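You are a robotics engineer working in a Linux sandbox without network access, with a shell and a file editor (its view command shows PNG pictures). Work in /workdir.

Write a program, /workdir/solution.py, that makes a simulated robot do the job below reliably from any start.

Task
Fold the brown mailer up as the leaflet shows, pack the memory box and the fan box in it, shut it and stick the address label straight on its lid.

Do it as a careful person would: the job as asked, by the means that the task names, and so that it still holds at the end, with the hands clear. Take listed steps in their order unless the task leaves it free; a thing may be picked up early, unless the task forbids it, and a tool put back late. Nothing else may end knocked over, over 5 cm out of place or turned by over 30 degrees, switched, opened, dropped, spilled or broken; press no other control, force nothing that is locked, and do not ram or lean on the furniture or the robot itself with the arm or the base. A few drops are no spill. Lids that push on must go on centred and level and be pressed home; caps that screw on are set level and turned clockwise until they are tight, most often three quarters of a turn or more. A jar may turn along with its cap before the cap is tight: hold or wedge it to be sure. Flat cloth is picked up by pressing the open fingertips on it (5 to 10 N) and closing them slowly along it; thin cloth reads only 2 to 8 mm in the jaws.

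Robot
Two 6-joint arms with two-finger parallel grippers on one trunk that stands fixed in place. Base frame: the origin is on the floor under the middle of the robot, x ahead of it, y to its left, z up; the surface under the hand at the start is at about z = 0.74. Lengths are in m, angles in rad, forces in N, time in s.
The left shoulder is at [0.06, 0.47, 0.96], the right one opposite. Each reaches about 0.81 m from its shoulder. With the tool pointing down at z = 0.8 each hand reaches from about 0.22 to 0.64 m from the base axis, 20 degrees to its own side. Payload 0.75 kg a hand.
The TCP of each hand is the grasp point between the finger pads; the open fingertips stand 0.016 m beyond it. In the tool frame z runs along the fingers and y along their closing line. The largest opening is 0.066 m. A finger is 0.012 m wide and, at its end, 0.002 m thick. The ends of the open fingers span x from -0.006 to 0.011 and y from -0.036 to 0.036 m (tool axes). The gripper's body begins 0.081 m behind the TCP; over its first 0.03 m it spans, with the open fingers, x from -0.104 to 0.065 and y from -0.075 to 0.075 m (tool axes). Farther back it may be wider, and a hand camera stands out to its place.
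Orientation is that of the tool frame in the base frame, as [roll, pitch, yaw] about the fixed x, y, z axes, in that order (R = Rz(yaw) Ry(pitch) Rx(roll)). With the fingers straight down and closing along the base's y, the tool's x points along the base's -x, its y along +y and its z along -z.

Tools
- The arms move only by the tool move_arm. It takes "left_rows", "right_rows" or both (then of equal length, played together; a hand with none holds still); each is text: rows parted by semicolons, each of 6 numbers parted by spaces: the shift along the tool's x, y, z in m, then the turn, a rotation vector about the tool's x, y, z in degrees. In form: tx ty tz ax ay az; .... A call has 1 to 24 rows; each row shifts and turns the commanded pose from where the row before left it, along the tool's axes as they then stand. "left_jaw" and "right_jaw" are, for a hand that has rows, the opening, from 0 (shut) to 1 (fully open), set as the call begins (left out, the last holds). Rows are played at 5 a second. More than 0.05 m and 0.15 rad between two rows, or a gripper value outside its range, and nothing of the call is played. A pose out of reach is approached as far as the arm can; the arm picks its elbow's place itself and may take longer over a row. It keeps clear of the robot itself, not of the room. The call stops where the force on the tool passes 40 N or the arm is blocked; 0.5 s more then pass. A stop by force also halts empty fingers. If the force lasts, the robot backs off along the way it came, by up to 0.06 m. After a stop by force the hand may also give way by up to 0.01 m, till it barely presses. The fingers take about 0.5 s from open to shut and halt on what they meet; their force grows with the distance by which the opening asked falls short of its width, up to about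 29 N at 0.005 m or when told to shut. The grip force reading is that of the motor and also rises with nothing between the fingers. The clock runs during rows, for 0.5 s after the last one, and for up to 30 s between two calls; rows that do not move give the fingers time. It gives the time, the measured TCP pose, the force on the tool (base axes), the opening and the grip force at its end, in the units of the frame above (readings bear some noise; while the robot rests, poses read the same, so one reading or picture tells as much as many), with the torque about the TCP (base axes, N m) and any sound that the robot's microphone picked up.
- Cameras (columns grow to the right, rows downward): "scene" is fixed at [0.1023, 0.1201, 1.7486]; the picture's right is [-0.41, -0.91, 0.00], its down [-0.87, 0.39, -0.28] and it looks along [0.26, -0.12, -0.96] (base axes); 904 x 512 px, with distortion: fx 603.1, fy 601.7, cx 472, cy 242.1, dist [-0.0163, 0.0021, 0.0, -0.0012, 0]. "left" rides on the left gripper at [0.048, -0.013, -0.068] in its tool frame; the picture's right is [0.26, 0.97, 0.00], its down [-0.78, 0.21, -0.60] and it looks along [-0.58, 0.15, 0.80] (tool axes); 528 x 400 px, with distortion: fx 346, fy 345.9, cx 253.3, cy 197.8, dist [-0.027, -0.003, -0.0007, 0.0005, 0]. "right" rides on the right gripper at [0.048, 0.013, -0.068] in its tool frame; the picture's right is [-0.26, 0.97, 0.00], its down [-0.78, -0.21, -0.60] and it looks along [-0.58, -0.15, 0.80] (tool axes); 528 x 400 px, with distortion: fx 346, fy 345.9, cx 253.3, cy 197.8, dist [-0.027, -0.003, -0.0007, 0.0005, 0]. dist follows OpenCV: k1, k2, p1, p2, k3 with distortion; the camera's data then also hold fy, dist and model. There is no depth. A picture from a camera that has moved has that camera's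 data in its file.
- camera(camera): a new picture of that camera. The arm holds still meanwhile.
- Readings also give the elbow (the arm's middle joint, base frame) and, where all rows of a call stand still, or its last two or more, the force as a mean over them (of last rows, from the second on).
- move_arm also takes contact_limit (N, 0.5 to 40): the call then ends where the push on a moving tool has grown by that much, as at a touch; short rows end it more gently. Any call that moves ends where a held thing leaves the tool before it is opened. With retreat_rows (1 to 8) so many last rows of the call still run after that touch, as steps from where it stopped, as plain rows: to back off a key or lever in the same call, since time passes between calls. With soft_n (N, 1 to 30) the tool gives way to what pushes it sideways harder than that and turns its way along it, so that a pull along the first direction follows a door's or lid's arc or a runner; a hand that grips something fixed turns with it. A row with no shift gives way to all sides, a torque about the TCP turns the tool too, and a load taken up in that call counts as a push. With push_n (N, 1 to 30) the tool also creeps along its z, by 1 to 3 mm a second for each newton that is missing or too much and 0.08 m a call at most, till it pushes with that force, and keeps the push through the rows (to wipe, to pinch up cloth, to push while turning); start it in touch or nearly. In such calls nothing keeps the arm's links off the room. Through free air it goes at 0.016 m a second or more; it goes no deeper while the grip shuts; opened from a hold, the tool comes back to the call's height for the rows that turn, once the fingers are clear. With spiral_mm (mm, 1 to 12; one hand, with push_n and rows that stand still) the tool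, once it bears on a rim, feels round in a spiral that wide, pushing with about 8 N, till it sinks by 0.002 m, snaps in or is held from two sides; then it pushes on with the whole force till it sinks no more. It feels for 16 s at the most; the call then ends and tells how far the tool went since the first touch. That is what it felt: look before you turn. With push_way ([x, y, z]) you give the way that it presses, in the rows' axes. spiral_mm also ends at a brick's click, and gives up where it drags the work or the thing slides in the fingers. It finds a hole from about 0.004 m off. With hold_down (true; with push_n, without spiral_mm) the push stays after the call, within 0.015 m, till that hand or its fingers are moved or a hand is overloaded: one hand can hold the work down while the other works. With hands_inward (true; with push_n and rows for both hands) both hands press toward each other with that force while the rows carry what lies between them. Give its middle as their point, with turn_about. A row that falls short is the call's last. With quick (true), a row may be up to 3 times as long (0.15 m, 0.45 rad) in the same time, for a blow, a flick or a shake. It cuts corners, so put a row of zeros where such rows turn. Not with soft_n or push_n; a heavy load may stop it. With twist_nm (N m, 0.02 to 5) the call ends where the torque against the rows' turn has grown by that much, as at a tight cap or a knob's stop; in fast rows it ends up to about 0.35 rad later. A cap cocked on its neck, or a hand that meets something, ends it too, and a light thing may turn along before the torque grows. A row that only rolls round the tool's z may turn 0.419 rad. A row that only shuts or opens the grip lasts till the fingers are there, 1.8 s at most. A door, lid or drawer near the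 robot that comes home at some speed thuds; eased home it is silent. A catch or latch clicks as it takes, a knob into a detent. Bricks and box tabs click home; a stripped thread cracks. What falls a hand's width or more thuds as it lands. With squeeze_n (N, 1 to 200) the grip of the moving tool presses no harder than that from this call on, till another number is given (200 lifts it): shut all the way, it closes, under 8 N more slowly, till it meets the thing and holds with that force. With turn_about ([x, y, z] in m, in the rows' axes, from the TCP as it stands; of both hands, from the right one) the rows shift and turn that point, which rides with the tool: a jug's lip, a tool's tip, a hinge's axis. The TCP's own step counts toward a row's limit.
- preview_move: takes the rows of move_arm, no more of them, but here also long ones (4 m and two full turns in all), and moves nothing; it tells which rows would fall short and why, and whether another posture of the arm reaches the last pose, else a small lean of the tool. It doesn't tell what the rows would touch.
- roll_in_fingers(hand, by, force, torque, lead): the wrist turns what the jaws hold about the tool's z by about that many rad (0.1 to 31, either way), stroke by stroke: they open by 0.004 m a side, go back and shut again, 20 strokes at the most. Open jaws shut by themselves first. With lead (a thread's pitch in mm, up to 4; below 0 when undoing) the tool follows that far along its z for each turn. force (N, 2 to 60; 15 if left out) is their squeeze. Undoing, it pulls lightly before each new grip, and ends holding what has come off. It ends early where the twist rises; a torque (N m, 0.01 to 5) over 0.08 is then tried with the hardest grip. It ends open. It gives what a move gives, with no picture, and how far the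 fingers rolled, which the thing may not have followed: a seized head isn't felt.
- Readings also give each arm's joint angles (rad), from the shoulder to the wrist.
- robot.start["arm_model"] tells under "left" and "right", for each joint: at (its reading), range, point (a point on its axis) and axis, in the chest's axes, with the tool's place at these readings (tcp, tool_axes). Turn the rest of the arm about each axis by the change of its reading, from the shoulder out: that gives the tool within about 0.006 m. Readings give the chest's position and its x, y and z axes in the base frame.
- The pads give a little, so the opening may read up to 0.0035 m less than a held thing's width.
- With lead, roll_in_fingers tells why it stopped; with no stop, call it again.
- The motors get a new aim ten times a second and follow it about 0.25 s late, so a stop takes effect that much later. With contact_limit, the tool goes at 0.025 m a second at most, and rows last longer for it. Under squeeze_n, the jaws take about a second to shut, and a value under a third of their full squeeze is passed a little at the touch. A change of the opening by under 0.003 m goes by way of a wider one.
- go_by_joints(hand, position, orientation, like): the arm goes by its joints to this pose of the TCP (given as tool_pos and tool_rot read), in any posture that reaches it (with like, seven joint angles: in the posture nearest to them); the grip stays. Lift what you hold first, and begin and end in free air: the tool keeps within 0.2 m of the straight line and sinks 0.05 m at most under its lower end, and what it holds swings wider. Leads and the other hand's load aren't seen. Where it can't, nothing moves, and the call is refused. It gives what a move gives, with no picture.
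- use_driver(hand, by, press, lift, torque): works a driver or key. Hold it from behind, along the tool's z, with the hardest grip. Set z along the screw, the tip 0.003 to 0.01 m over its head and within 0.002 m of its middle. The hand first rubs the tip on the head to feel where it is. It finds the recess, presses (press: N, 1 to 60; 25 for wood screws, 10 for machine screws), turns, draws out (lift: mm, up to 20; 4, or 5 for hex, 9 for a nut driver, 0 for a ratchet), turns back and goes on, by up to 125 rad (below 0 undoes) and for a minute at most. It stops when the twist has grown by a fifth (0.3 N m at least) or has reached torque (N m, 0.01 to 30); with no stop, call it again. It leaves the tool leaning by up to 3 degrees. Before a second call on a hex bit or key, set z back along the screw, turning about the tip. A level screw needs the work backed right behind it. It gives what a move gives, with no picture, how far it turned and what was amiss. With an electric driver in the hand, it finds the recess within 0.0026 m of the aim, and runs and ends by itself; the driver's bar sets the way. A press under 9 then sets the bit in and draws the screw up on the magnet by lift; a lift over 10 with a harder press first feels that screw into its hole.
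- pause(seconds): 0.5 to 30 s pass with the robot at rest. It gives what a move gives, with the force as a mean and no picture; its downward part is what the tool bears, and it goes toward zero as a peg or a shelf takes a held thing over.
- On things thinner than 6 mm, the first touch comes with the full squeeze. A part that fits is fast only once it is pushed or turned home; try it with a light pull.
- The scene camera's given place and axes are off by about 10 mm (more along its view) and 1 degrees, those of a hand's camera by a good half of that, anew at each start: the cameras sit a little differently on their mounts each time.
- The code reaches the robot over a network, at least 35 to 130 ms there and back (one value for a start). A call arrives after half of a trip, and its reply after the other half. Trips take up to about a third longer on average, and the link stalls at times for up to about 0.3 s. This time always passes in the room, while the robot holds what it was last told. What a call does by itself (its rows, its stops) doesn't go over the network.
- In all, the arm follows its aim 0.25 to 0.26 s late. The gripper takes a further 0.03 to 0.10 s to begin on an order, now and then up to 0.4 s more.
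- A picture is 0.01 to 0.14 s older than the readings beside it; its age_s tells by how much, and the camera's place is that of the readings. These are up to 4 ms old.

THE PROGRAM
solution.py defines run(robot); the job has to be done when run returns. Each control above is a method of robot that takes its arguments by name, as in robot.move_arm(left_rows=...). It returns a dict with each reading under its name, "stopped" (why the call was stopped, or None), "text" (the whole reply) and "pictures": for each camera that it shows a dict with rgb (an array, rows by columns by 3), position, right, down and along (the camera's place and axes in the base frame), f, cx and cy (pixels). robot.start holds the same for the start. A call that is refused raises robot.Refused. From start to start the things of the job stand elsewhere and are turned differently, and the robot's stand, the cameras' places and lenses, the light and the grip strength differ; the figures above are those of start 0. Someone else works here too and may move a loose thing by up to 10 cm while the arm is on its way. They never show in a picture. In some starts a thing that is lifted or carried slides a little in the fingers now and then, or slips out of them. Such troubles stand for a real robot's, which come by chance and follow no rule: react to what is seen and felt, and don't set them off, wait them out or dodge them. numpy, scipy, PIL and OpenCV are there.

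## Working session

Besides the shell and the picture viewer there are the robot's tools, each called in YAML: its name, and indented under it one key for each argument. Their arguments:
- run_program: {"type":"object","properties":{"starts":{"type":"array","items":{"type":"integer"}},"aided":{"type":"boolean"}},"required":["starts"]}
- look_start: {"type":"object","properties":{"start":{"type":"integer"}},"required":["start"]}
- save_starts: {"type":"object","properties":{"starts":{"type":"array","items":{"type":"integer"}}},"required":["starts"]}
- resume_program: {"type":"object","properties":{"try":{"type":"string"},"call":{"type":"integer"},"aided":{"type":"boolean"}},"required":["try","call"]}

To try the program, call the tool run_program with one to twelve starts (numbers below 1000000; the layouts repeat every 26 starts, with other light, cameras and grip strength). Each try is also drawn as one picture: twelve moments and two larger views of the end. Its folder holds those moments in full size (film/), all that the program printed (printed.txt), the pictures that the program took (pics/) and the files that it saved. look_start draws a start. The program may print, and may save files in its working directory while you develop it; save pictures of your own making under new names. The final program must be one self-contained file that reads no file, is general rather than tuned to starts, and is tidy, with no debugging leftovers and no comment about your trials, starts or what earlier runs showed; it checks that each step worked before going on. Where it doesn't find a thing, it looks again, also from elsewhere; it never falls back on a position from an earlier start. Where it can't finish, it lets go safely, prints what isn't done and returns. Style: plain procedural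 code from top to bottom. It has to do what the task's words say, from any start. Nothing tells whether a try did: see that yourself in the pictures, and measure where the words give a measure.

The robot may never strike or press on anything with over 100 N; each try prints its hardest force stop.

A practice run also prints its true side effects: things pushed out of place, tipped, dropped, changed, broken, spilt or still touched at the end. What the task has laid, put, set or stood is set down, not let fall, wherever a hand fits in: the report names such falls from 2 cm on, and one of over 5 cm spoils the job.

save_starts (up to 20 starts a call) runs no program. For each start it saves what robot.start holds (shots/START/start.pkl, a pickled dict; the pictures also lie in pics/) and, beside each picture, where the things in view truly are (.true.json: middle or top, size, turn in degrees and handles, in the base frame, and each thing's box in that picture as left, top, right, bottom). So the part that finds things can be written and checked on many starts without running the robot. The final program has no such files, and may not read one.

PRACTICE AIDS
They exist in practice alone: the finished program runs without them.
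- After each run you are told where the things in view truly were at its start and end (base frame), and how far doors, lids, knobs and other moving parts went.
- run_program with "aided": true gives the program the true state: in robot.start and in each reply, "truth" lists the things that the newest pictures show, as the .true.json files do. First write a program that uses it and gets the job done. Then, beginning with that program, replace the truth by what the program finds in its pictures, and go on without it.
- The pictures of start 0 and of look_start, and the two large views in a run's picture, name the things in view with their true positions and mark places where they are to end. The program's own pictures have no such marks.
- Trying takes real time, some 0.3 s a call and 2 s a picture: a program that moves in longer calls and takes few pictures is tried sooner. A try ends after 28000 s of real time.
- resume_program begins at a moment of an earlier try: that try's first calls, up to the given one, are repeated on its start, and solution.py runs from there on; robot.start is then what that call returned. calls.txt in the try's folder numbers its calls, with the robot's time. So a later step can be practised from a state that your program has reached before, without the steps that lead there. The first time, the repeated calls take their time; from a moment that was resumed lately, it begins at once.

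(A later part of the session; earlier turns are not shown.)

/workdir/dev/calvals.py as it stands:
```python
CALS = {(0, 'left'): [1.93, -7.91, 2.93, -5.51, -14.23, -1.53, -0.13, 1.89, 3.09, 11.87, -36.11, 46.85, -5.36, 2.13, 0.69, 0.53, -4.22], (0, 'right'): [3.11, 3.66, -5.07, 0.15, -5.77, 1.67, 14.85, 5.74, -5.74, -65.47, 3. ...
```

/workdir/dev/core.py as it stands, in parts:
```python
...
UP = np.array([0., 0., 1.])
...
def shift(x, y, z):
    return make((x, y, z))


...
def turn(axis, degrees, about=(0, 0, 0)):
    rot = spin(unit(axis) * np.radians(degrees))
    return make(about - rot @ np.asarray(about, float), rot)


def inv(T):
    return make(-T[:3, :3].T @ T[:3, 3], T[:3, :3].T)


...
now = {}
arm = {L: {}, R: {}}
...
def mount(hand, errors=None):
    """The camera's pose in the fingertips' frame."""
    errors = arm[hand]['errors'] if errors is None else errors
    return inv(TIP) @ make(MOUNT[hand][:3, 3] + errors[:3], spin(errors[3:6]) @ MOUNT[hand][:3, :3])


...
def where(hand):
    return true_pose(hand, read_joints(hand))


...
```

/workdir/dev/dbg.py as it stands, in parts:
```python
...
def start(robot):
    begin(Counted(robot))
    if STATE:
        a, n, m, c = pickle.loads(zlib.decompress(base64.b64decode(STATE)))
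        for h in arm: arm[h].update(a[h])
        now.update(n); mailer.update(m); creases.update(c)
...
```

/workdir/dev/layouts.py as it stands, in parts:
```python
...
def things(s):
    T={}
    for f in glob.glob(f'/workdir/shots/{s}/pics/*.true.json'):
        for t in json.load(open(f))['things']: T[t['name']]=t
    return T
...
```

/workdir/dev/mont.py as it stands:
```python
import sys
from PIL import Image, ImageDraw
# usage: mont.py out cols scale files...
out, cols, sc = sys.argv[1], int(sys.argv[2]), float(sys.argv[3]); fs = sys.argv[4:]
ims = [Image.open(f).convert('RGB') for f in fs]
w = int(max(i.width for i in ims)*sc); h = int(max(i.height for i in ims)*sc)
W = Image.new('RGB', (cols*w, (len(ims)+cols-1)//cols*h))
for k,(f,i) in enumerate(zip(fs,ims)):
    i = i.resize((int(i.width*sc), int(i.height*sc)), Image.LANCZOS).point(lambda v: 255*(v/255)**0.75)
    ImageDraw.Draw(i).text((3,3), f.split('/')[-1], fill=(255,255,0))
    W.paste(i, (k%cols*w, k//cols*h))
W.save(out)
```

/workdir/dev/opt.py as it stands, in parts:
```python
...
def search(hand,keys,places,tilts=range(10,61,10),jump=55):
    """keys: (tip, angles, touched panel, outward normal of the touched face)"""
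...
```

```bash
cd /workdir; cat dev/flatfit.py dev/calfit3.py dev/layouts.py dev/top.py; sed -n '/^def lab(tag)/,$p' runs/051_start0/solution.py | cut -c1-400 | head -40; cat dev/calvals.py | cut -c1-1500
```

```text
import numpy as np, cv2, pickle, sys
from scipy.spatial.transform import Rotation as Rot
from scipy.optimize import least_squares
from scipy.ndimage import map_coordinates
np.set_printoptions(precision=2, suppress=True, linewidth=160)
def proj(pic,c,R,P):
    q=(P-c)@R; z=np.maximum(q[:,2],1); x=np.clip(q[:,0]/z,-1.3,1.3); y=np.clip(q[:,1]/z,-1.3,1.3); k1,k2,p1,p2,_=pic['dist']; r=x*x+y*y; d=1+k1*r+k2*r*r
    return np.c_[pic['f']*(x*d+2*p1*x*y+p2*(r+2*x*x))+pic['cx'], pic['fy']*(y*d+p1*(r+2*y*y)+2*p2*x*y)+pic['cy']]
chains=[[(0,-113.9),(5.5,-115.4),(9.3,-119.3),(10.8,-124.5),(90,-124.5)],[(90,-122.5),(118,-120.6),(142.5,-106.4),(142.5,-62.5),(139.5,-59.5)],[(143,-58),(161.3,-58)],[(161.3,-54),(234,-50.8),(234,-39)],[(234,-20),(234,20)],[(234,39),(234,50.8),(161.3,54)],[(161.3,58),(143,58)],[(139.5,59.5),(142.5,62.5),(142.5,106.4),(118,120.6),(90,122.5)],
 [(92,128.6),(102,133),(112.1,140.4),(122.1,150.4),(133.5,164),(141.5,175),(141.5,207.3),(82,228.4),(82,234)],[(77.2,234),(77.2,277),(75.7,284),(71.5,290.5),(65,294.8),(58,296.3),(0,296.3)]]+[[(84.4,a),(84.4,b),(89,b),(89,a),(84.4,a)] for a,b in ((-41.3,-17.5),(17.5,41.3))]
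P0=[];N0=[]
for sg in (1,-1):
  for ch in chains:
    ch=np.array(ch,float)
    for a,b in zip(ch,ch[1:]):
        l=np.linalg.norm(b-a); d=(b-a)/l
        for t in np.arange(1.5,l-1,3): p=a+d*t; P0.append((p[0]*sg,p[1],3)); N0.append((d[1]*sg,-d[0],0))
ne=len(P0)
for sg in (1,-1):
    for u,v0,v1 in [(93.3,-12,12),(90,62,118),(90,-118,-62),(82,132,226)]:
        for v in np.arange(v0,v1,4): P0.append((u*sg,v,3));N0.append((1,0,0))
for v in (-56.5,56.5,124.7,234):
    for u in np.arange(-74,75,4): P0.append((u,v,3));N0.append((0,1,0))
P0=np.array(P0,float);N0=np.array(N0,float)
def fit(pic,c0,R0):
    im=pic['rgb'].astype(np.float32); g=cv2.GaussianBlur((im[...,0]-im[...,2])/(im.sum(2)+30),(0,0),.7)
    lum=cv2.GaussianBlur(np.log(im.sum(2)+10),(0,0),1.0)
    dark=(im.sum(2)<0.5*np.percentile(im.sum(2),80)).astype(np.uint8); dark=cv2.dilate(cv2.erode(dark,np.ones((7,7))),np.ones((15,15)))
    gb=np.where(dark,np.nan,cv2.GaussianBlur(g,(0,0),1.5)); best=(-1,)
    sh=np.stack(np.meshgrid(np.arange(-70,71,4),np.arange(-70,71,4)),-1).reshape(-1,1,2)
    for a in np.radians(np.arange(-8,8.1,2)):
        R=R0@Rot.from_rotvec([0,0,a]).as_matrix()
        v=[map_coordinates(gb,(proj(pic,c0,R,(P0+k*N0)[:ne:2])+sh)[...,::-1].transpose(2,0,1),order=0,cval=np.nan) for k in (-4,4)]
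        sc=np.nansum(np.clip(v[0]-v[1],-.08,.08),1); k=sc.argmax()
        if sc[k]>best[0]: best=(sc[k],R@Rot.from_rotvec([sh[k,0,1]/400,-sh[k,0,0]/400,0]).as_matrix())
    x=np.r_[0,0,0,Rot.from_matrix(best[1]@R0.T).as_rotvec()]
    for rng in [16,10,6,4,3,2]:
        c=c0+x[:3]; R=Rot.from_rotvec(x[3:]).as_matrix()@R0
        P=P0.copy();N=N0; P[:ne,2]=np.where(((c-P)*N).sum(1)>0,0,3)[:ne]
        a=proj(pic,c,R,P); b=proj(pic,c,R,P+np.c_[-N[:,1],N[:,0],N[:,2]])-a; n=np.c_[b[:,1],-b[:,0]]; n/=np.linalg.norm(n,axis=1)[:,None]+1e-9
        n*=np.sign(((proj(pic,c,R,P+N)-a)*n).sum(1))[:,None]
        s=np.arange(-rng-3,rng+3.01,0.25); q=a[:,None]+s[None,:,None]*n[:,None]; q=[q[...,1],q[...,0]]
        v=map_coordinates(g,q,order=1,cval=np.nan); dk=map_coordinates(dark,q,order=0,cval=1); w=map_coordinates(lum,q,order=1,cval=np.nan)
        d=np.nan_to_num(np.r_[(v[:,8:-16]-v[:,16:-8])[:ne],(w[:,:-24]+w[:,24:]-2*w[:,12:-12])[ne:]])*(1-dk[:,12:-12]); k=d.argmax(1); ok=d.max(1)>0.03
        tgt=a+s[12:-12][k][:,None]*n; wt=np.where(P[:,2]>0,1,.4)[ok]
        f=lambda x: np.r_[wt*((proj(pic,c0+x[:3],Rot.from_rotvec(x[3:]).as_matrix()@R0,P[ok])-tgt[ok])*n[ok]).sum(1), x[:3]/30*rng/3, x[3:]/0.2*rng/3]
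        r=least_squares(f,x,loss='cauchy',f_scale=rng/4,x_scale=[1,1,1,.005,.005,.005]); x=r.x
    return c0+x[:3],Rot.from_rotvec(x[3:]).as_matrix()@R0,r.jac.T@r.jac,(abs(r.fun)<1).sum(),np.median(abs(r.fun))
if __name__=='__main__':
  for s in (0,1,25):
    L=pickle.load(open(f'runs/006_start{s}/log.pkl','rb')); m=L[0]['truth'][0]
    RB=Rot.from_euler('z',m['yaw'],degrees=True).as_matrix(); tB=np.r_[m['centre'][:2],.74]*1000; O=[]
    for l in L:
        pic=l['pic']; R0=Rot.from_matrix(np.column_stack([pic['right'],pic['down'],pic['along']])).as_matrix(); c0=pic['position']*1000
        c,R,H,n,md=fit(pic,RB.T@(c0-tB),RB.T@R0); B=np.kron(np.eye(2),RB)
        O.append(dict(h=l['cam'],r=l['r'],lead=l['lead'][l['cam']],c0=c0,R0=R0,c=RB@c+tB,R=RB@R,H=B@H@B.T,n=n,md=md,tB=tB))
    print(s,[(int(o['n']),round(float(o['md']),1)) for o in O]); pickle.dump(O,open(f'/tmp/cal{s}.pkl','wb'))
exec(open('dev/calfit.py').read().split('for s in (0,1,25)')[0])
import cv2
from scipy.ndimage import map_coordinates
MC={'left':np.array([47.4,-12.6,-67.3]),'right':np.array([47.3,12.3,-68.1])}
MR={'left':Rot.from_rotvec([-31.15,-23.9,72.5],degrees=True).as_matrix(),'right':Rot.from_rotvec([-25.65,-33.3,100.8],degrees=True).as_matrix()}
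CAL={}
for s in (0,1,25):
  for h in ('left','right'):
    O=[o for o in pickle.load(open(f'/tmp/cal{s}.pkl','rb')) if o['h']==h]
    pics=[l['pic'] for l in pickle.load(open(f'runs/006_start{s}/log.pkl','rb')) if l['cam']==h]; pic=pics[0]
    g=np.median([p['rgb'].astype(np.float32).sum(2) for p in pics],0); t=cv2.threshold((g/3).astype(np.uint8),0,1,cv2.THRESH_OTSU+cv2.THRESH_BINARY_INV)[1]
    K=np.array([[pic['f'],0,pic['cx']],[0,pic['fy'],pic['cy']],[0,0,1]])
    for o in O:
        p=np.array(o['r'][h+'_tool_pos']); R=Rot.from_euler('xyz',o['r'][h+'_tool_rot']).as_matrix()
        o['q']=ik(h,p,R,joints(o['r'],h)); o['W']=np.linalg.cholesky(np.linalg.inv(np.linalg.inv(o['H'])*2+np.diag([.2]*3+[.001]*3)**2)).T
        o['qc']=None; Rc=o['R0']@MR[h].T; o['qc']=ik(h,(o['c0']-Rc@MC[h])/1000,Rc,o['q'])
    for key in ('q','qc'):
        sig=np.r_[[5]*3,[10]*3,[40]*6,[4]*3,5,5]
        def res(y,rep=False):
            x=y*sig; out=[];E=[]; sh=np.array([60,-470*SIDE[h],960])
            for o in O:
                p,R=fk(h,o[key]+x[6:12]/1000); p=p*1000
                Q=Rot.from_rotvec([x[15]/1000,x[16]/1000,0]).as_matrix(); p=Q@(p-sh)+sh+x[12:15]; R=Q@R
                c=p+R@(MC[h]+x[:3]); C=R@Rot.from_rotvec(x[3:6]/1000).as_matrix()@MR[h]
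                e=np.r_[c-o['c'],Rot.from_matrix(C@o['R'].T).as_rotvec()]; out.append(o['W']@e); E.append(np.r_[e[:3]+np.cross(e[3:],p+16*R[:,2]-c),R.T@e[3:]*1000])
            return np.array(E) if rep else np.r_[np.concatenate(out),y]
        r=least_squares(res,np.zeros(17),method='lm'); x=r.x*sig
        print(s,h,key,'cost %.0f'%r.cost,'rms',np.sqrt((res(r.x,1)**2).mean(0)),*(['mount',x[:6],'base',x[12:]] if key=='qc' else []))
    CAL[s,h]=x
    # finger silhouettes as rays in the tool frame
    c=MC[h]+x[:3]; C=Rot.from_rotvec(x[3:6]/1000).as_matrix()@MR[h]
    CAL[s,h,'img']=(g,c,C)
pickle.dump(CAL,open('dev/cal.pkl','wb'))
open('dev/calvals.py','w').write('CALS = '+repr({k:[round(float(a),2) for a in v] for k,v in CAL.items() if len(k)==2})+'\n')
# servo
for s in (0,25,1):
  for h in ('left','right'):
    A=[];B=[];Ld=[]
    for l in pickle.load(open(f'runs/006_start{s}/log.pkl','rb')):
        if l['cam']!=h: continue
        if any('reach' in k for k in l['r']): break
        q=ik(h,np.array(l['r'][h+'_tool_pos']),Rot.from_euler('xyz',l['r'][h+'_tool_rot']).as_matrix(),joints(l['r'],h)); B.append((q-ik(h,*l['cmd'][h],q))*1000); Ld.append(l['lead'][h]*1000/np.array([4.5, 12.5, 6.5, 3, 3, 8.5])); A.append(grav(h,q))
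    A,B,Ld=map(np.array,(A,B,Ld))
    for j in (1,2,3,4):
        X=np.c_[Ld[:,j],A[:,j]]
        c=np.linalg.lstsq(X,B[:,j],rcond=None)[0]; print(f'{s} {h[0]}{j} g {abs(A[:,j]).mean():.1f}',c,'sd %.1f'%np.std(B[:,j]-X@c),end=' | ')
    print()
d=pickle.load(open('shots/0/start.pkl','rb'))['pictures']['scene']
for px,z in [((300,447),.833),((700,257),.833),((70,202),.74),((575,42),.74),((688,232),.74),((172,452),.74)]:
    r=d['along']+d['right']*(px[0]-d['cx'])/d['f']+d['down']*(px[1]-d['cy'])/d['f']; print((d['position']+r*(z-d['position'][2])/r[2])*1000,end='')
exec(open('/workdir/dev/geo.py').read())
import json,glob,pickle,sys
def things(s):
    T={}
    for f in glob.glob(f'/workdir/shots/{s}/pics/*.true.json'):
        for t in json.load(open(f))['things']: T[t['name']]=t
    return T
def rect(t):
    a,b=np.array(t['size'][:2])*500; return apply(shift(t['centre'][0]*1000,t['centre'][1]*1000,0)@turn(UP,t['yaw']),[(a,b,0),(-a,b,0),(-a,-b,0),(a,-b,0)])
if __name__=='__main__':
  tiles=[]; k=4.
  for s in range(26):
    T=things(s); d=pickle.load(open(f'/workdir/shots/{s}/start.pkl','rb'))['pictures']['scene']
    X,Y=np.meshgrid(np.arange(.86,.14,-k/1000),np.arange(.78,-.46,-k/1000),indexing='ij'); P=np.stack([X,Y,X*0+.74],-1)-d['position']
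    z=P@d['along']; u=d['f']*(P@d['right'])/z+d['cx']; v=d['f']*(P@d['down'])/z+d['cy']
    im=cv2.remap(d['rgb'],u.astype(np.float32),v.astype(np.float32),cv2.INTER_LINEAR)
    px=lambda P:np.int32(np.c_[(780-P[:,1])/k,(860-P[:,0])/k])
    m=T['brown mailer']; M=shift(m['centre'][0]*1000,m['centre'][1]*1000,0)@turn(UP,m['yaw'])
    for n in PANELS: cv2.polylines(im,[px(apply(M,np.c_[PANELS[n][3],np.zeros(len(PANELS[n][3]))]))],True,(255,200,0),1)
    for n,c in (('memory box',(0,80,255)),('fan box',(255,255,255)),('address label',(0,255,0)),('label feeder',(255,0,255)),('mailer leaflet',(255,0,0))):
        if n in T: cv2.polylines(im,[px(rect(T[n]))],True,c,2 if 'box' in n else 1)
    cv2.circle(im,(int(1250/k),int(800/k)),int(740/k),(0,255,255),1)
    cv2.putText(im,str(s),(5,20),0,.7,(0,255,0),2); tiles.append(im)
  tiles+=[0*tiles[0]]*4
  cv2.imwrite('/tmp/a.png',np.vstack([np.hstack(tiles[i:i+5]) for i in range(0,len(tiles),5)])[...,::-1])
import pickle,numpy as np,cv2,sys
tiles=[]
for s in map(int,sys.argv[1:]):
    d=pickle.load(open(f'shots/{s}/start.pkl','rb'))['pictures']['scene']
    X,Y=np.meshgrid(np.arange(.9,.1,-.0033),np.arange(.9,-.55,-.0033),indexing='ij'); P=np.stack([X,Y,X*0+.74],-1)-d['position']
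    z=P@d['along']; u=d['f']*(P@d['right'])/z+d['cx']; v=d['f']*(P@d['down'])/z+d['cy']
    t=cv2.remap(d['rgb'],u.astype(np.float32),v.astype(np.float32),cv2.INTER_LINEAR)
    for x in np.arange(.2,.9,.1):
        for y in np.arange(-.5,.9,.1): cv2.circle(t,(int((.9-y)/.0033),int((.9-x)/.0033)),2 if abs(y)<.01 or abs(x-.4)<.01 else 1,(255,0,0),-1)
    cv2.putText(t,str(s),(5,20),0,.7,(0,255,0),2); tiles.append(t)
cv2.imwrite('/tmp/a.png',np.vstack([np.hstack(tiles[i:i+4]) for i in range(0,len(tiles),4)])[...,::-1])
def lab(tag):
    t = truth().get('address label'); tell(tag, [R]); log('    ', t['centre'], t['size'], t['yaw'], t['tilt'], t['foot_top_z'], t['at'] == now['reply'].get('clock'))
def run(robot):
    start(robot); B = true_thing('address label'); al = 55; reset(R); reset(L)
    obstacles['feeder'] = (apply(B, [(60, -33, 0), (60, 85, 0), (-60, 85, 0), (-60, -33, 0)]), 75)
    eye = apply(B, (-230, -20, 60))
    def at(a, gap, up):
        end = np.array([5, -33 - 24 * cos(a), 24 * sin(a)])
        return B @ make(end) @ turn((-1, 0, 0), al) @ shift(0, 0, gap / 2 - 1.5) @ bite(0, 11, 120, up)
    up = max((1, -1), key=lambda up: ease(R, [at(0, 40, up), at(al, 0, up)], 40, ['feeder']))
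    travel(R, B @ shift(0, -15, 25) @ inv(B) @ at(0, 44, up), 44)
    travel(L, max((look_at(L, apply(B, (0, -20, 30)), eye, r) for r in range(0, 360, 15)), key=lambda T: ease(L, [T])))
    move(R, above(aim(R), -27), step=6); settle(R, at(-5, 44, up), 1.5); lab('in'); snap(L); snap(R)
    move(R, *[at(a, 44, up) for a in np.linspace(5, 40, 6)]); lab('lifted'); snap(L)
    move(R, at(al, 0, up), step=8, jaw=0); grip(R, 0); snap(L); snap(R); lab('gripped')
    hold = inv(B @ turn((-1, 0, 0), al, (0, -33, 0))) @ aim(R)
    def peel(s, a): return B @ turn((-1, 0, 0), a, (0, s - 33, 0)) @ hold
    for a, b in ((0, 45), (45, 95)):
        move(R, *[peel(s, al - s / 5) for s in np.linspace(a, b, 8)], step=4); snap(L); lab(b)
    move(R, above(aim(R), 25), step=5); snap(L); lab('up')
    move(R, above(peel(0, 0), 130), step=10); snap(L); snap(R); lab('level'); mark('peeled')
STATE = b'eJylWgl4FEUWTkgmCeEwQDxWOcaDlU+TOJM7qFtBXFs3HMqNJIZJpkPPMJkZemYIh7AoohyNijauohwCcim3Ap4dE1BRBFdAgniAqBAVlKCgIHFfVXX1THfPhOj2ly99vf7rvf8d9aqSaYnzD/SMI0evKXIvKdHDVwVlfJXEi6JPDMjSZd5QtX9iVnmlT+SzqkOeoMshio6JstS+XOQrfd5AUAxVBuUnZclCJGUp2eukIk/KJXEz5L7xFfIj8iC5V0l8SacZspAsWZzBiX4ef9KmqlCeNZO+TZDib5EHDBjwrz/gIL9K4oJyxay+M49MSl/HHWlGy/23ph5Y1qN2HD75k4t9r39UunLeeOVSy7nbF103V/HvXXzhzk4jldt3FP67S+
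CALS = {(0, 'left'): [1.93, -7.91, 2.93, -5.51, -14.23, -1.53, -0.13, 1.89, 3.09, 11.87, -36.11, 46.85, -5.36, 2.13, 0.69, 0.53, -4.22], (0, 'right'): [3.11, 3.66, -5.07, 0.15, -5.77, 1.67, 14.85, 5.74, -5.74, -65.47, 3.31, 35.28, -4.24, 4.9, 0.08, -2.01, -1.85], (1, 'left'): [6.01, -1.35, -6.45, 14.15, 6.33, 2.06, 7.4, -3.59, -6.42, 3.2, 23.37, -33.74, 5.4, 2.57, -0.16, -0.12, 4.62], (1, 'right'): [-0.48, 1.27, -0.92, -6.66, 0.18, 4.16, 27.7, -3.48, 5.68, -121.46, -31.34, 70.84, -11.33, 11.0, -2.69, -8.92, -7.97], (25, 'left'): [5.86, -4.58, -10.52, -6.09, -0.65, -4.98, -11.19, -8.88, -7.27, 47.56, 25.21, 88.81, 4.71, 3.36, -0.61, -0.49, 8.54], (25, 'right'): [-5.35, -2.54, 3.54, -3.68, 1.28, 1.88, -1.71, -0.18, -7.61, -8.11, 15.34, 26.55, -2.15, 1.47, -0.6, 1.55, 2.63]}
```

```bash
cd /workdir; python3 dev/mont.py /tmp/a.png 6 0.5 $(ls runs/006_start1/pics/*.png | grep -v scene | head -42); python3 -c "
import json
d=json.load(open('shots/3/pics/000_left.true.json')); print(json.dumps(d)[:3000])"; ls runs/006_start1 | head; df -h /workdir | tail -1
```

```text
{"time_s": 0.0, "things": [{"name": "brown mailer", "centre": [0.366, 0.288, 0.741], "size": [0.186, 0.113, 0.003], "yaw": -98.0, "tilt": 0, "foot_top_z": [0.74, 0.743], "box": [119, -16, 370, 82]}, {"name": "memory box", "centre": [0.394, -0.054, 0.748], "size": [0.14, 0.046, 0.017], "yaw": 11.0, "tilt": 0, "foot_top_z": [0.74, 0.757]}, {"name": "brown mailer inside", "top": [0.37, 0.288, 0.743], "size": [0.142, 0.086], "yaw": -98.0}, {"name": "fan box", "centre": [0.432, -0.137, 0.751], "size": [0.095, 0.052, 0.022], "yaw": -2.0, "tilt": 0, "foot_top_z": [0.74, 0.762]}, {"name": "address label", "centre": [0.365, -0.246, 0.815], "size": [0.076, 0.114, 0.0], "yaw": -85.0, "tilt": 0, "foot_top_z": [0.814, 0.816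]}, {"name": "brown mailer back wall", "centre": [0.456, 0.276, 0.741], "moves": "turns", "axis": [-0.14, -0.99, 0.0], "pivot": [0.422, 0.281, 0.741], "now": -0.0, "shut_open": [90.0, 0.0], "box": [113, 10, 321, 141]}, {"name": "brown mailer right back ear", "centre": [0.439, 0.162, 0.741], "handles": [[0.432, 0.144, 0.741]], "moves": "turns", "axis": [-0.99, 0.14, 0.0], "pivot": [0.444, 0.187, 0.741], "now": 0.0, "shut_open": [90.0, 0.0], "box": [53, -7, 123, 87]}, {"name": "brown mailer right outer wall", "centre": [0.349, 0.162, 0.741], "moves": "turns", "axis": [-0.99, 0.14, 0.0], "pivot": [0.354, 0.196, 0.741], "now": -0.0, "shut_open": [90.0, 0.0], "box": [44, -16, 123, 11]}, {"name": "brown mailer front wall", "centre": [0.277, 0.301, 0.741], "moves": "turns", "axis": [0.14, 0.99, 0.0], "pivot": [0.311, 0.296, 0.741], "now": -0.0, "shut_open": [90.0, 0.0]}, {"name": "brown mailer left back ear", "centre": [0.471, 0.39, 0.741], "handles": [[0.47, 0.41, 0.741]], "moves": "turns", "axis": [0.99, -0.14, 0.0], "pivot": [0.469, 0.365, 0.741], "now": 0.0, "shut_open": [90.0, 0.0], "box": [293, 83, 365, 146]}, {"name": "brown mailer left outer wall", "centre": [0.384, 0.415, 0.741], "moves": "turns", "axis": [0.99, -0.14, 0.0], "pivot": [0.379, 0.381, 0.741], "now": -0.0, "shut_open": [90.0, 0.0], "box": [324, -16, 454, 104]}, {"name": "brown mailer lid", "centre": [0.544, 0.264, 0.741], "moves": "turns", "axis": [-0.14, -0.99, 0.0], "pivot": [0.49, 0.271, 0.741], "now": -0.0, "shut_open": [90.0, 0.0], "box": [108, 92, 286, 217]}, {"name": "brown mailer right wall top", "centre": [0.344, 0.125, 0.741], "moves": "turns", "axis": [-0.99, 0.14, 0.0], "pivot": [0.344, 0.129, 0.741], "now": 0.0, "shut_open": [90.0, 0.0]}, {"name": "brown mailer right front ear", "centre": [0.262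, 0.187, 0.741], "handles": [[0.263, 0.167, 0.741]], "moves": "turns", "axis": [-0.99, 0.14, 0.0], "pivot": [0.264, 0.212, 0.741], "now": -0.0, "shut_open": [90.0, 0.0]}, {"name": "brown mailer left front ear", "centre": [0.294, 0.415, 0.741], "handles": [[0.301, 0.433, 0.741]], "moves": "turns", "axis": [0.99, -0.14, 0.0], "pivot": [0.289, 0.39, 0.741], "now": -0.0, "shut_open": [90.0, 0.0]}, {"name": "brown mailer right lid wing", "centre": [0.529, 0.157, 0.741], "handle
calls.txt
film
film.png
log.pkl
pics
printed.txt
solution.py
/dev/vda        252G  2.0G   80G   3% /
```

View /tmp/a.png

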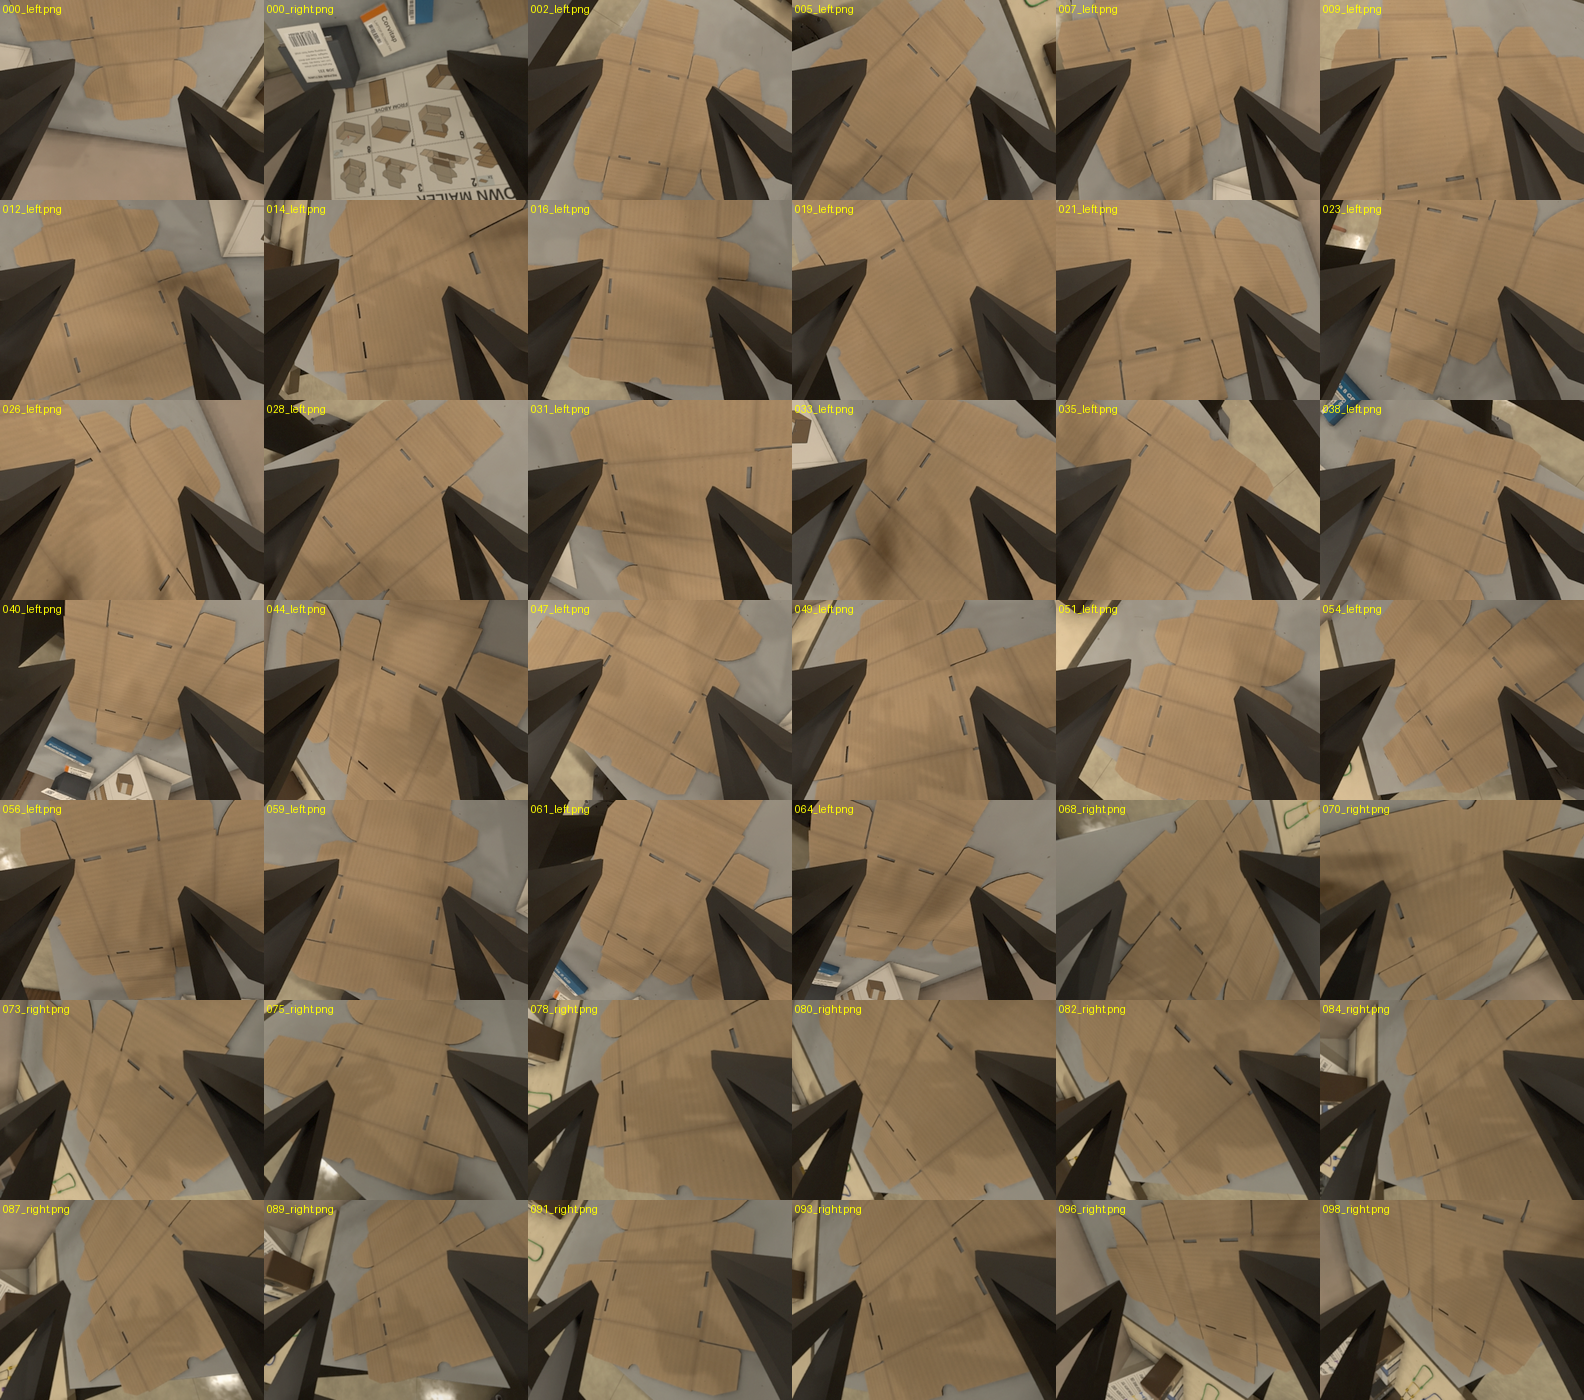

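```bash
cd /workdir; python3 dev/mont.py /tmp/a.png 6 0.5 $(for s in $(seq 0 23); do echo shots/$s/pics/000_right.png; done); cat dev/geo.py; cat > /tmp/t.py <<'E'
exec(open('/workdir/dev/layouts.py').read().split("if __name__")[0])
for s in range(26):
    T=things(s); o=[]
    for n in ('brown mailer','memory box','fan box','address label','mailer leaflet'):
        t=T.get(n); o.append('%4d %4d %4d'%(t['centre'][0]*1000,t['centre'][1]*1000,t['yaw']) if t else ' '*14)
    print('%2d'%s,' | '.join(o))
print(things(0)['mailer leaflet']); print({n for s in range(26) for n in things(s) if 'brown' not in n})
E
python3 /tmp/t.py
```

```text
import glob
for f in ['/workdir/dev/core.py']+sorted(glob.glob('/workdir/dev/part_*.py')): exec(open(f).read())
np.set_printoptions(precision=0,suppress=True,linewidth=200)
for h in arm: arm[h].update(errors=np.zeros(17),q=np.array([0,.0,1.4,0,1.4,0]))
def at(x,y,yaw): return shift(x,y,0)@turn(UP,yaw)
def report(tag,poses,hand=L,states=None,gap=66,skip=()):
    for flip in (False,True):
        Q=follow(hand,poses,posture2(hand,poses[0],flip))
        if not allowed(Q) and flip: continue
        print(tag,'flip' if flip else '','OK ' if allowed(Q) else 'BAD',np.degrees(Q.min(0)),np.degrees(Q.max(0)),'minq4 %.0f'%np.degrees(abs(Q[:,4]).min()))
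        if allowed(Q): break
    room={}; keep=dict(creases)
    for i,q in enumerate(Q):
        if states: creases.update(states[i])
        for k,v in clearances(hand,[q],gap).items():
            if v<room.get(k,(14,0))[0] and k not in skip: room[k]=(round(float(v)),i)
    creases.update(keep); print('    ',room)
def posture2(hand,T,flip=False):
    q=joints_for(hand,T)
    if (q[4]<0)!=flip: q=q*[1,1,1,1,-1,1]+[0,0,0,np.pi,0,np.pi]
    return joints_for(hand,T,(q+np.pi)%(2*np.pi)-np.pi)
 0  372  244  -90 |  349  -75  179 |  486  -17   91 |  357 -228 -115 |               
 1  364  248  -72 |  339  -88  -11 |  404 -174   10 |  389 -307  -99 |  603 -158  -88
 2  467  465 -115 |  490  183   59 |  455   36   28 |  409 -125  -90 |               
 3  366  288  -98 |  394  -54   11 |  432 -137   -2 |  365 -246  -85 |               
 4  346  212  -74 |  476  -24 -115 |  322  -39  -88 |  425 -197 -103 |  639  -85  -90
 5  384  199  -90 |  370  -95  172 |  366 -207 -177 |  323 -324  -87 |  572 -164  -92
 6  408  241  -68 |  493  -76  -44 |  365 -134   62 |  419 -287 -128 |  686 -153  -91
 7  473  372  -47 |  388  113  -60 |  354  -68  174 |  415 -206  -98 |               
 8  467  271  -20 |  332  123   -8 |  409 -127   44 |  337 -274  -84 |               
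 9  406  350  -65 |  517  -26 -107 |  379   68  -88 |  401 -208  -73 |               
10  400  376 -106 |  443   29   96 |  330   29   84 |  406 -157  -91 |               
11  388  398  -84 |  396   76   -2 |  319   -3   -7 |  411 -163  -78 |               
12  314  224  -87 |  409  -40 -161 |  406 -139   -8 |  331 -268 -101 |               
13  327  325  -94 |  404   26 -175 |  343 -111  111 |  437 -230  -91 |  639  -85  -90
14  364  230  -73 |  393 -115   10 |  329 -204  174 |  404 -319  -91 |               
15  359  376  -85 |  349   31  137 |  313 -130 -176 |  345 -279  -94 |  570 -139  -97
16  455  312  -78 |  524  -37  112 |  369    6  124 |  476 -197 -104 |               
17  418  257  -78 |  375  -24   -9 |  352 -138  154 |  380 -269  -83 |  617 -139  -96
18  399  343  -84 |  370   27   -4 |  372 -126  169 |  316 -264  -89 |  566 -133  -91
19  434  330  -93 |  386   31   16 |  453  -97  169 |  394 -218  -86 |               
20  356  236  -77 |  280 -250  -92 |  374 -142    2 |  374 -315 -100 |               
21  353  404  -97 |  347   97 -171 |  327  -18 -156 |  342 -154  -78 |  622  -22  -88
22  404  285  -58 |  356  -13 -111 |  316 -151   -1 |  386 -273  -93 |               
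23  391  336 -102 |  496  -46  -89 |  394  -17   61 |  440 -218 -100 |               
24  417  270  -67 |  383  -10  140 |  524  -45  158 |  417 -179  -87 |               
25  404  244  -95 |  479 -156   93 |  366 -147  158 |  395 -305  -93 |               Traceback (most recent call last):
  File "/tmp/t.py", line 7, in <module>
    print(things(0)['mailer leaflet']); print({n for s in range(26) for n in things(s) if 'brown' not in n})
          ~~~~~~~~~^^^^^^^^^^^^^^^^^^
KeyError: 'mailer leaflet'
```

View /tmp/a.png

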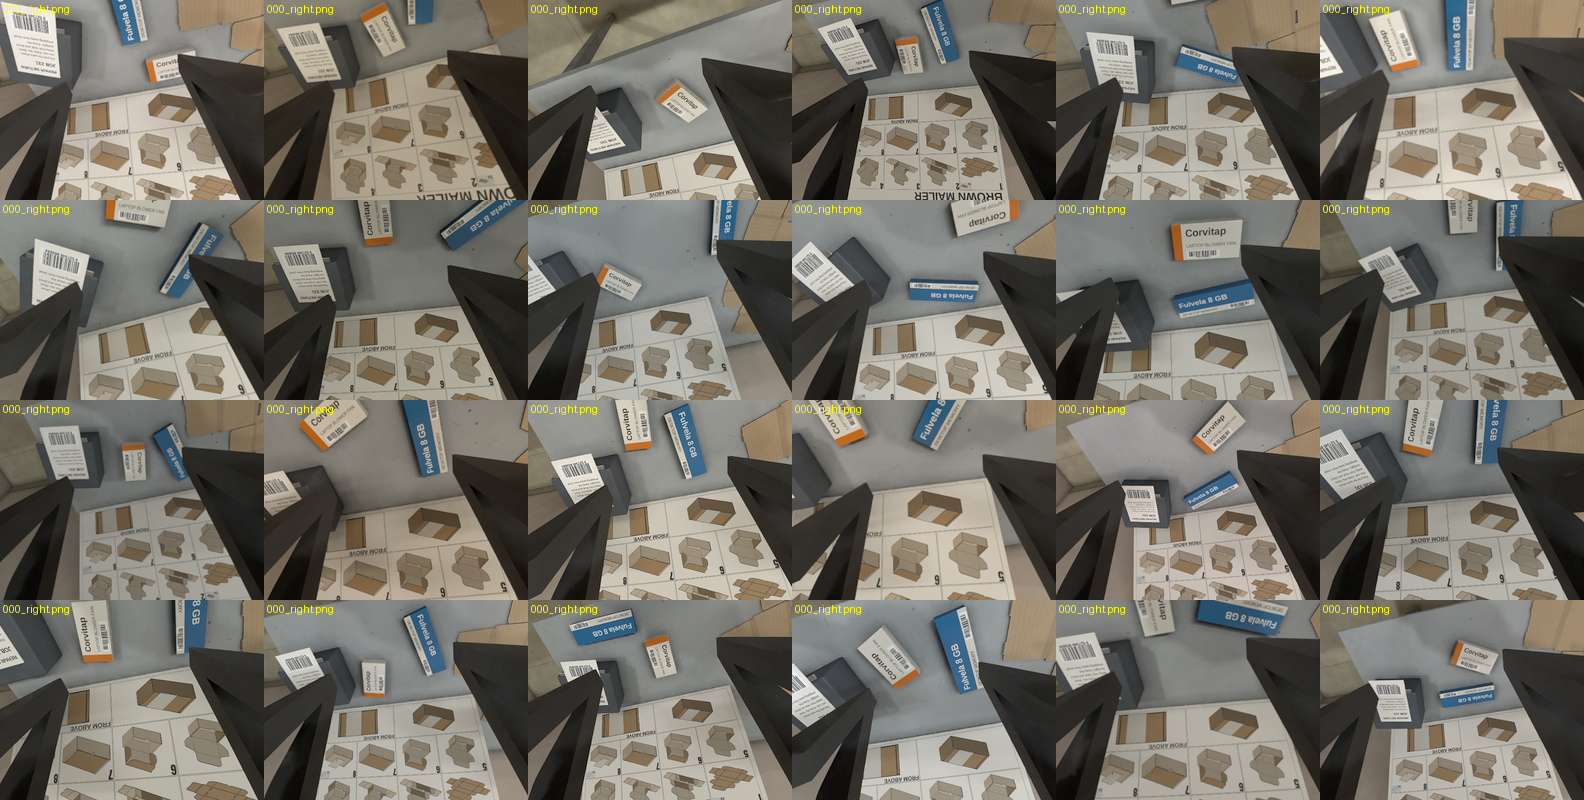

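```bash
cd /workdir
cat > /tmp/t.py <<'E'
exec(open('/workdir/dev/layouts.py').read().split("if __name__")[0])
print(things(1)['mailer leaflet'],things(4)['mailer leaflet'],sep='\n')
# rectified crops of boxes from the calibrated start pictures
exec(open('dev/calvals.py').read())
tiles=[]
for s in (0,1,25):
    st=pickle.load(open(f'shots/{s}/start.pkl','rb')); now['reply']=st; T=things(s)
    arm[R]['errors']=np.array(CALS[s,R])*np.r_[[1]*3,[.001]*9,[1]*3,.001,.001]
    C=where(R)@mount(R); p=st['pictures'][R]; K=np.array([[p['f'],0,p['cx']],[0,p['fy'],p['cy']],[0,0,1]]); im=cv2.undistort(p['rgb'],K,np.array(p['dist']))
    row=[]
    for n in ('memory box','fan box','address label'):
        t=T[n]; B=shift(t['centre'][0]*1000,t['centre'][1]*1000,{'m':17,'f':22,'a':75}[n[0]])@turn(UP,t['yaw'])
        H=K@(inv(C)@B)[:3][:,[0,1,3]]@np.array([[.5,0,-100],[0,-.5,80],[0,0,1]])
        w=cv2.warpPerspective(im,H,(400,320),flags=cv2.WARP_INVERSE_MAP|cv2.INTER_CUBIC); a,b=np.array(t['size'][:2])*1000
        cv2.rectangle(w,(int(200-a),int(160-b)),(int(200+a),int(160+b)),(0,255,0),1); row.append(w)
    tiles.append(np.hstack(row))
cv2.imwrite('/tmp/a.png',np.vstack(tiles)[...,::-1])
print({k:v for k,v in p.items() if k!='rgb'})
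E
python3 /tmp/t.py
```

```text
{'name': 'mailer leaflet', 'centre': [0.603, -0.158, 0.873], 'size': [0.42, 0.193, 0.265], 'yaw': -88.0, 'tilt': 0, 'foot_top_z': [0.74, 1.005], 'box': [-26, 81, 68, 278]}
{'name': 'mailer leaflet', 'centre': [0.639, -0.085, 0.873], 'size': [0.42, 0.193, 0.265], 'yaw': -90.0, 'tilt': 0, 'foot_top_z': [0.74, 1.005], 'box': [-27, 129, 111, 410]}
{'position': array([ 0., -0.,  1.]), 'right': array([ 0.,  1., -0.]), 'down': array([ 1., -0.,  1.]), 'along': array([ 1., -0., -1.]), 'f': 346.0, 'cx': 253.3, 'cy': 197.8, 'fy': 345.9, 'dist': array([-0., -0., -0.,  0.,  0.]), 'model': 'radial', 'age_s': 0.031}
```

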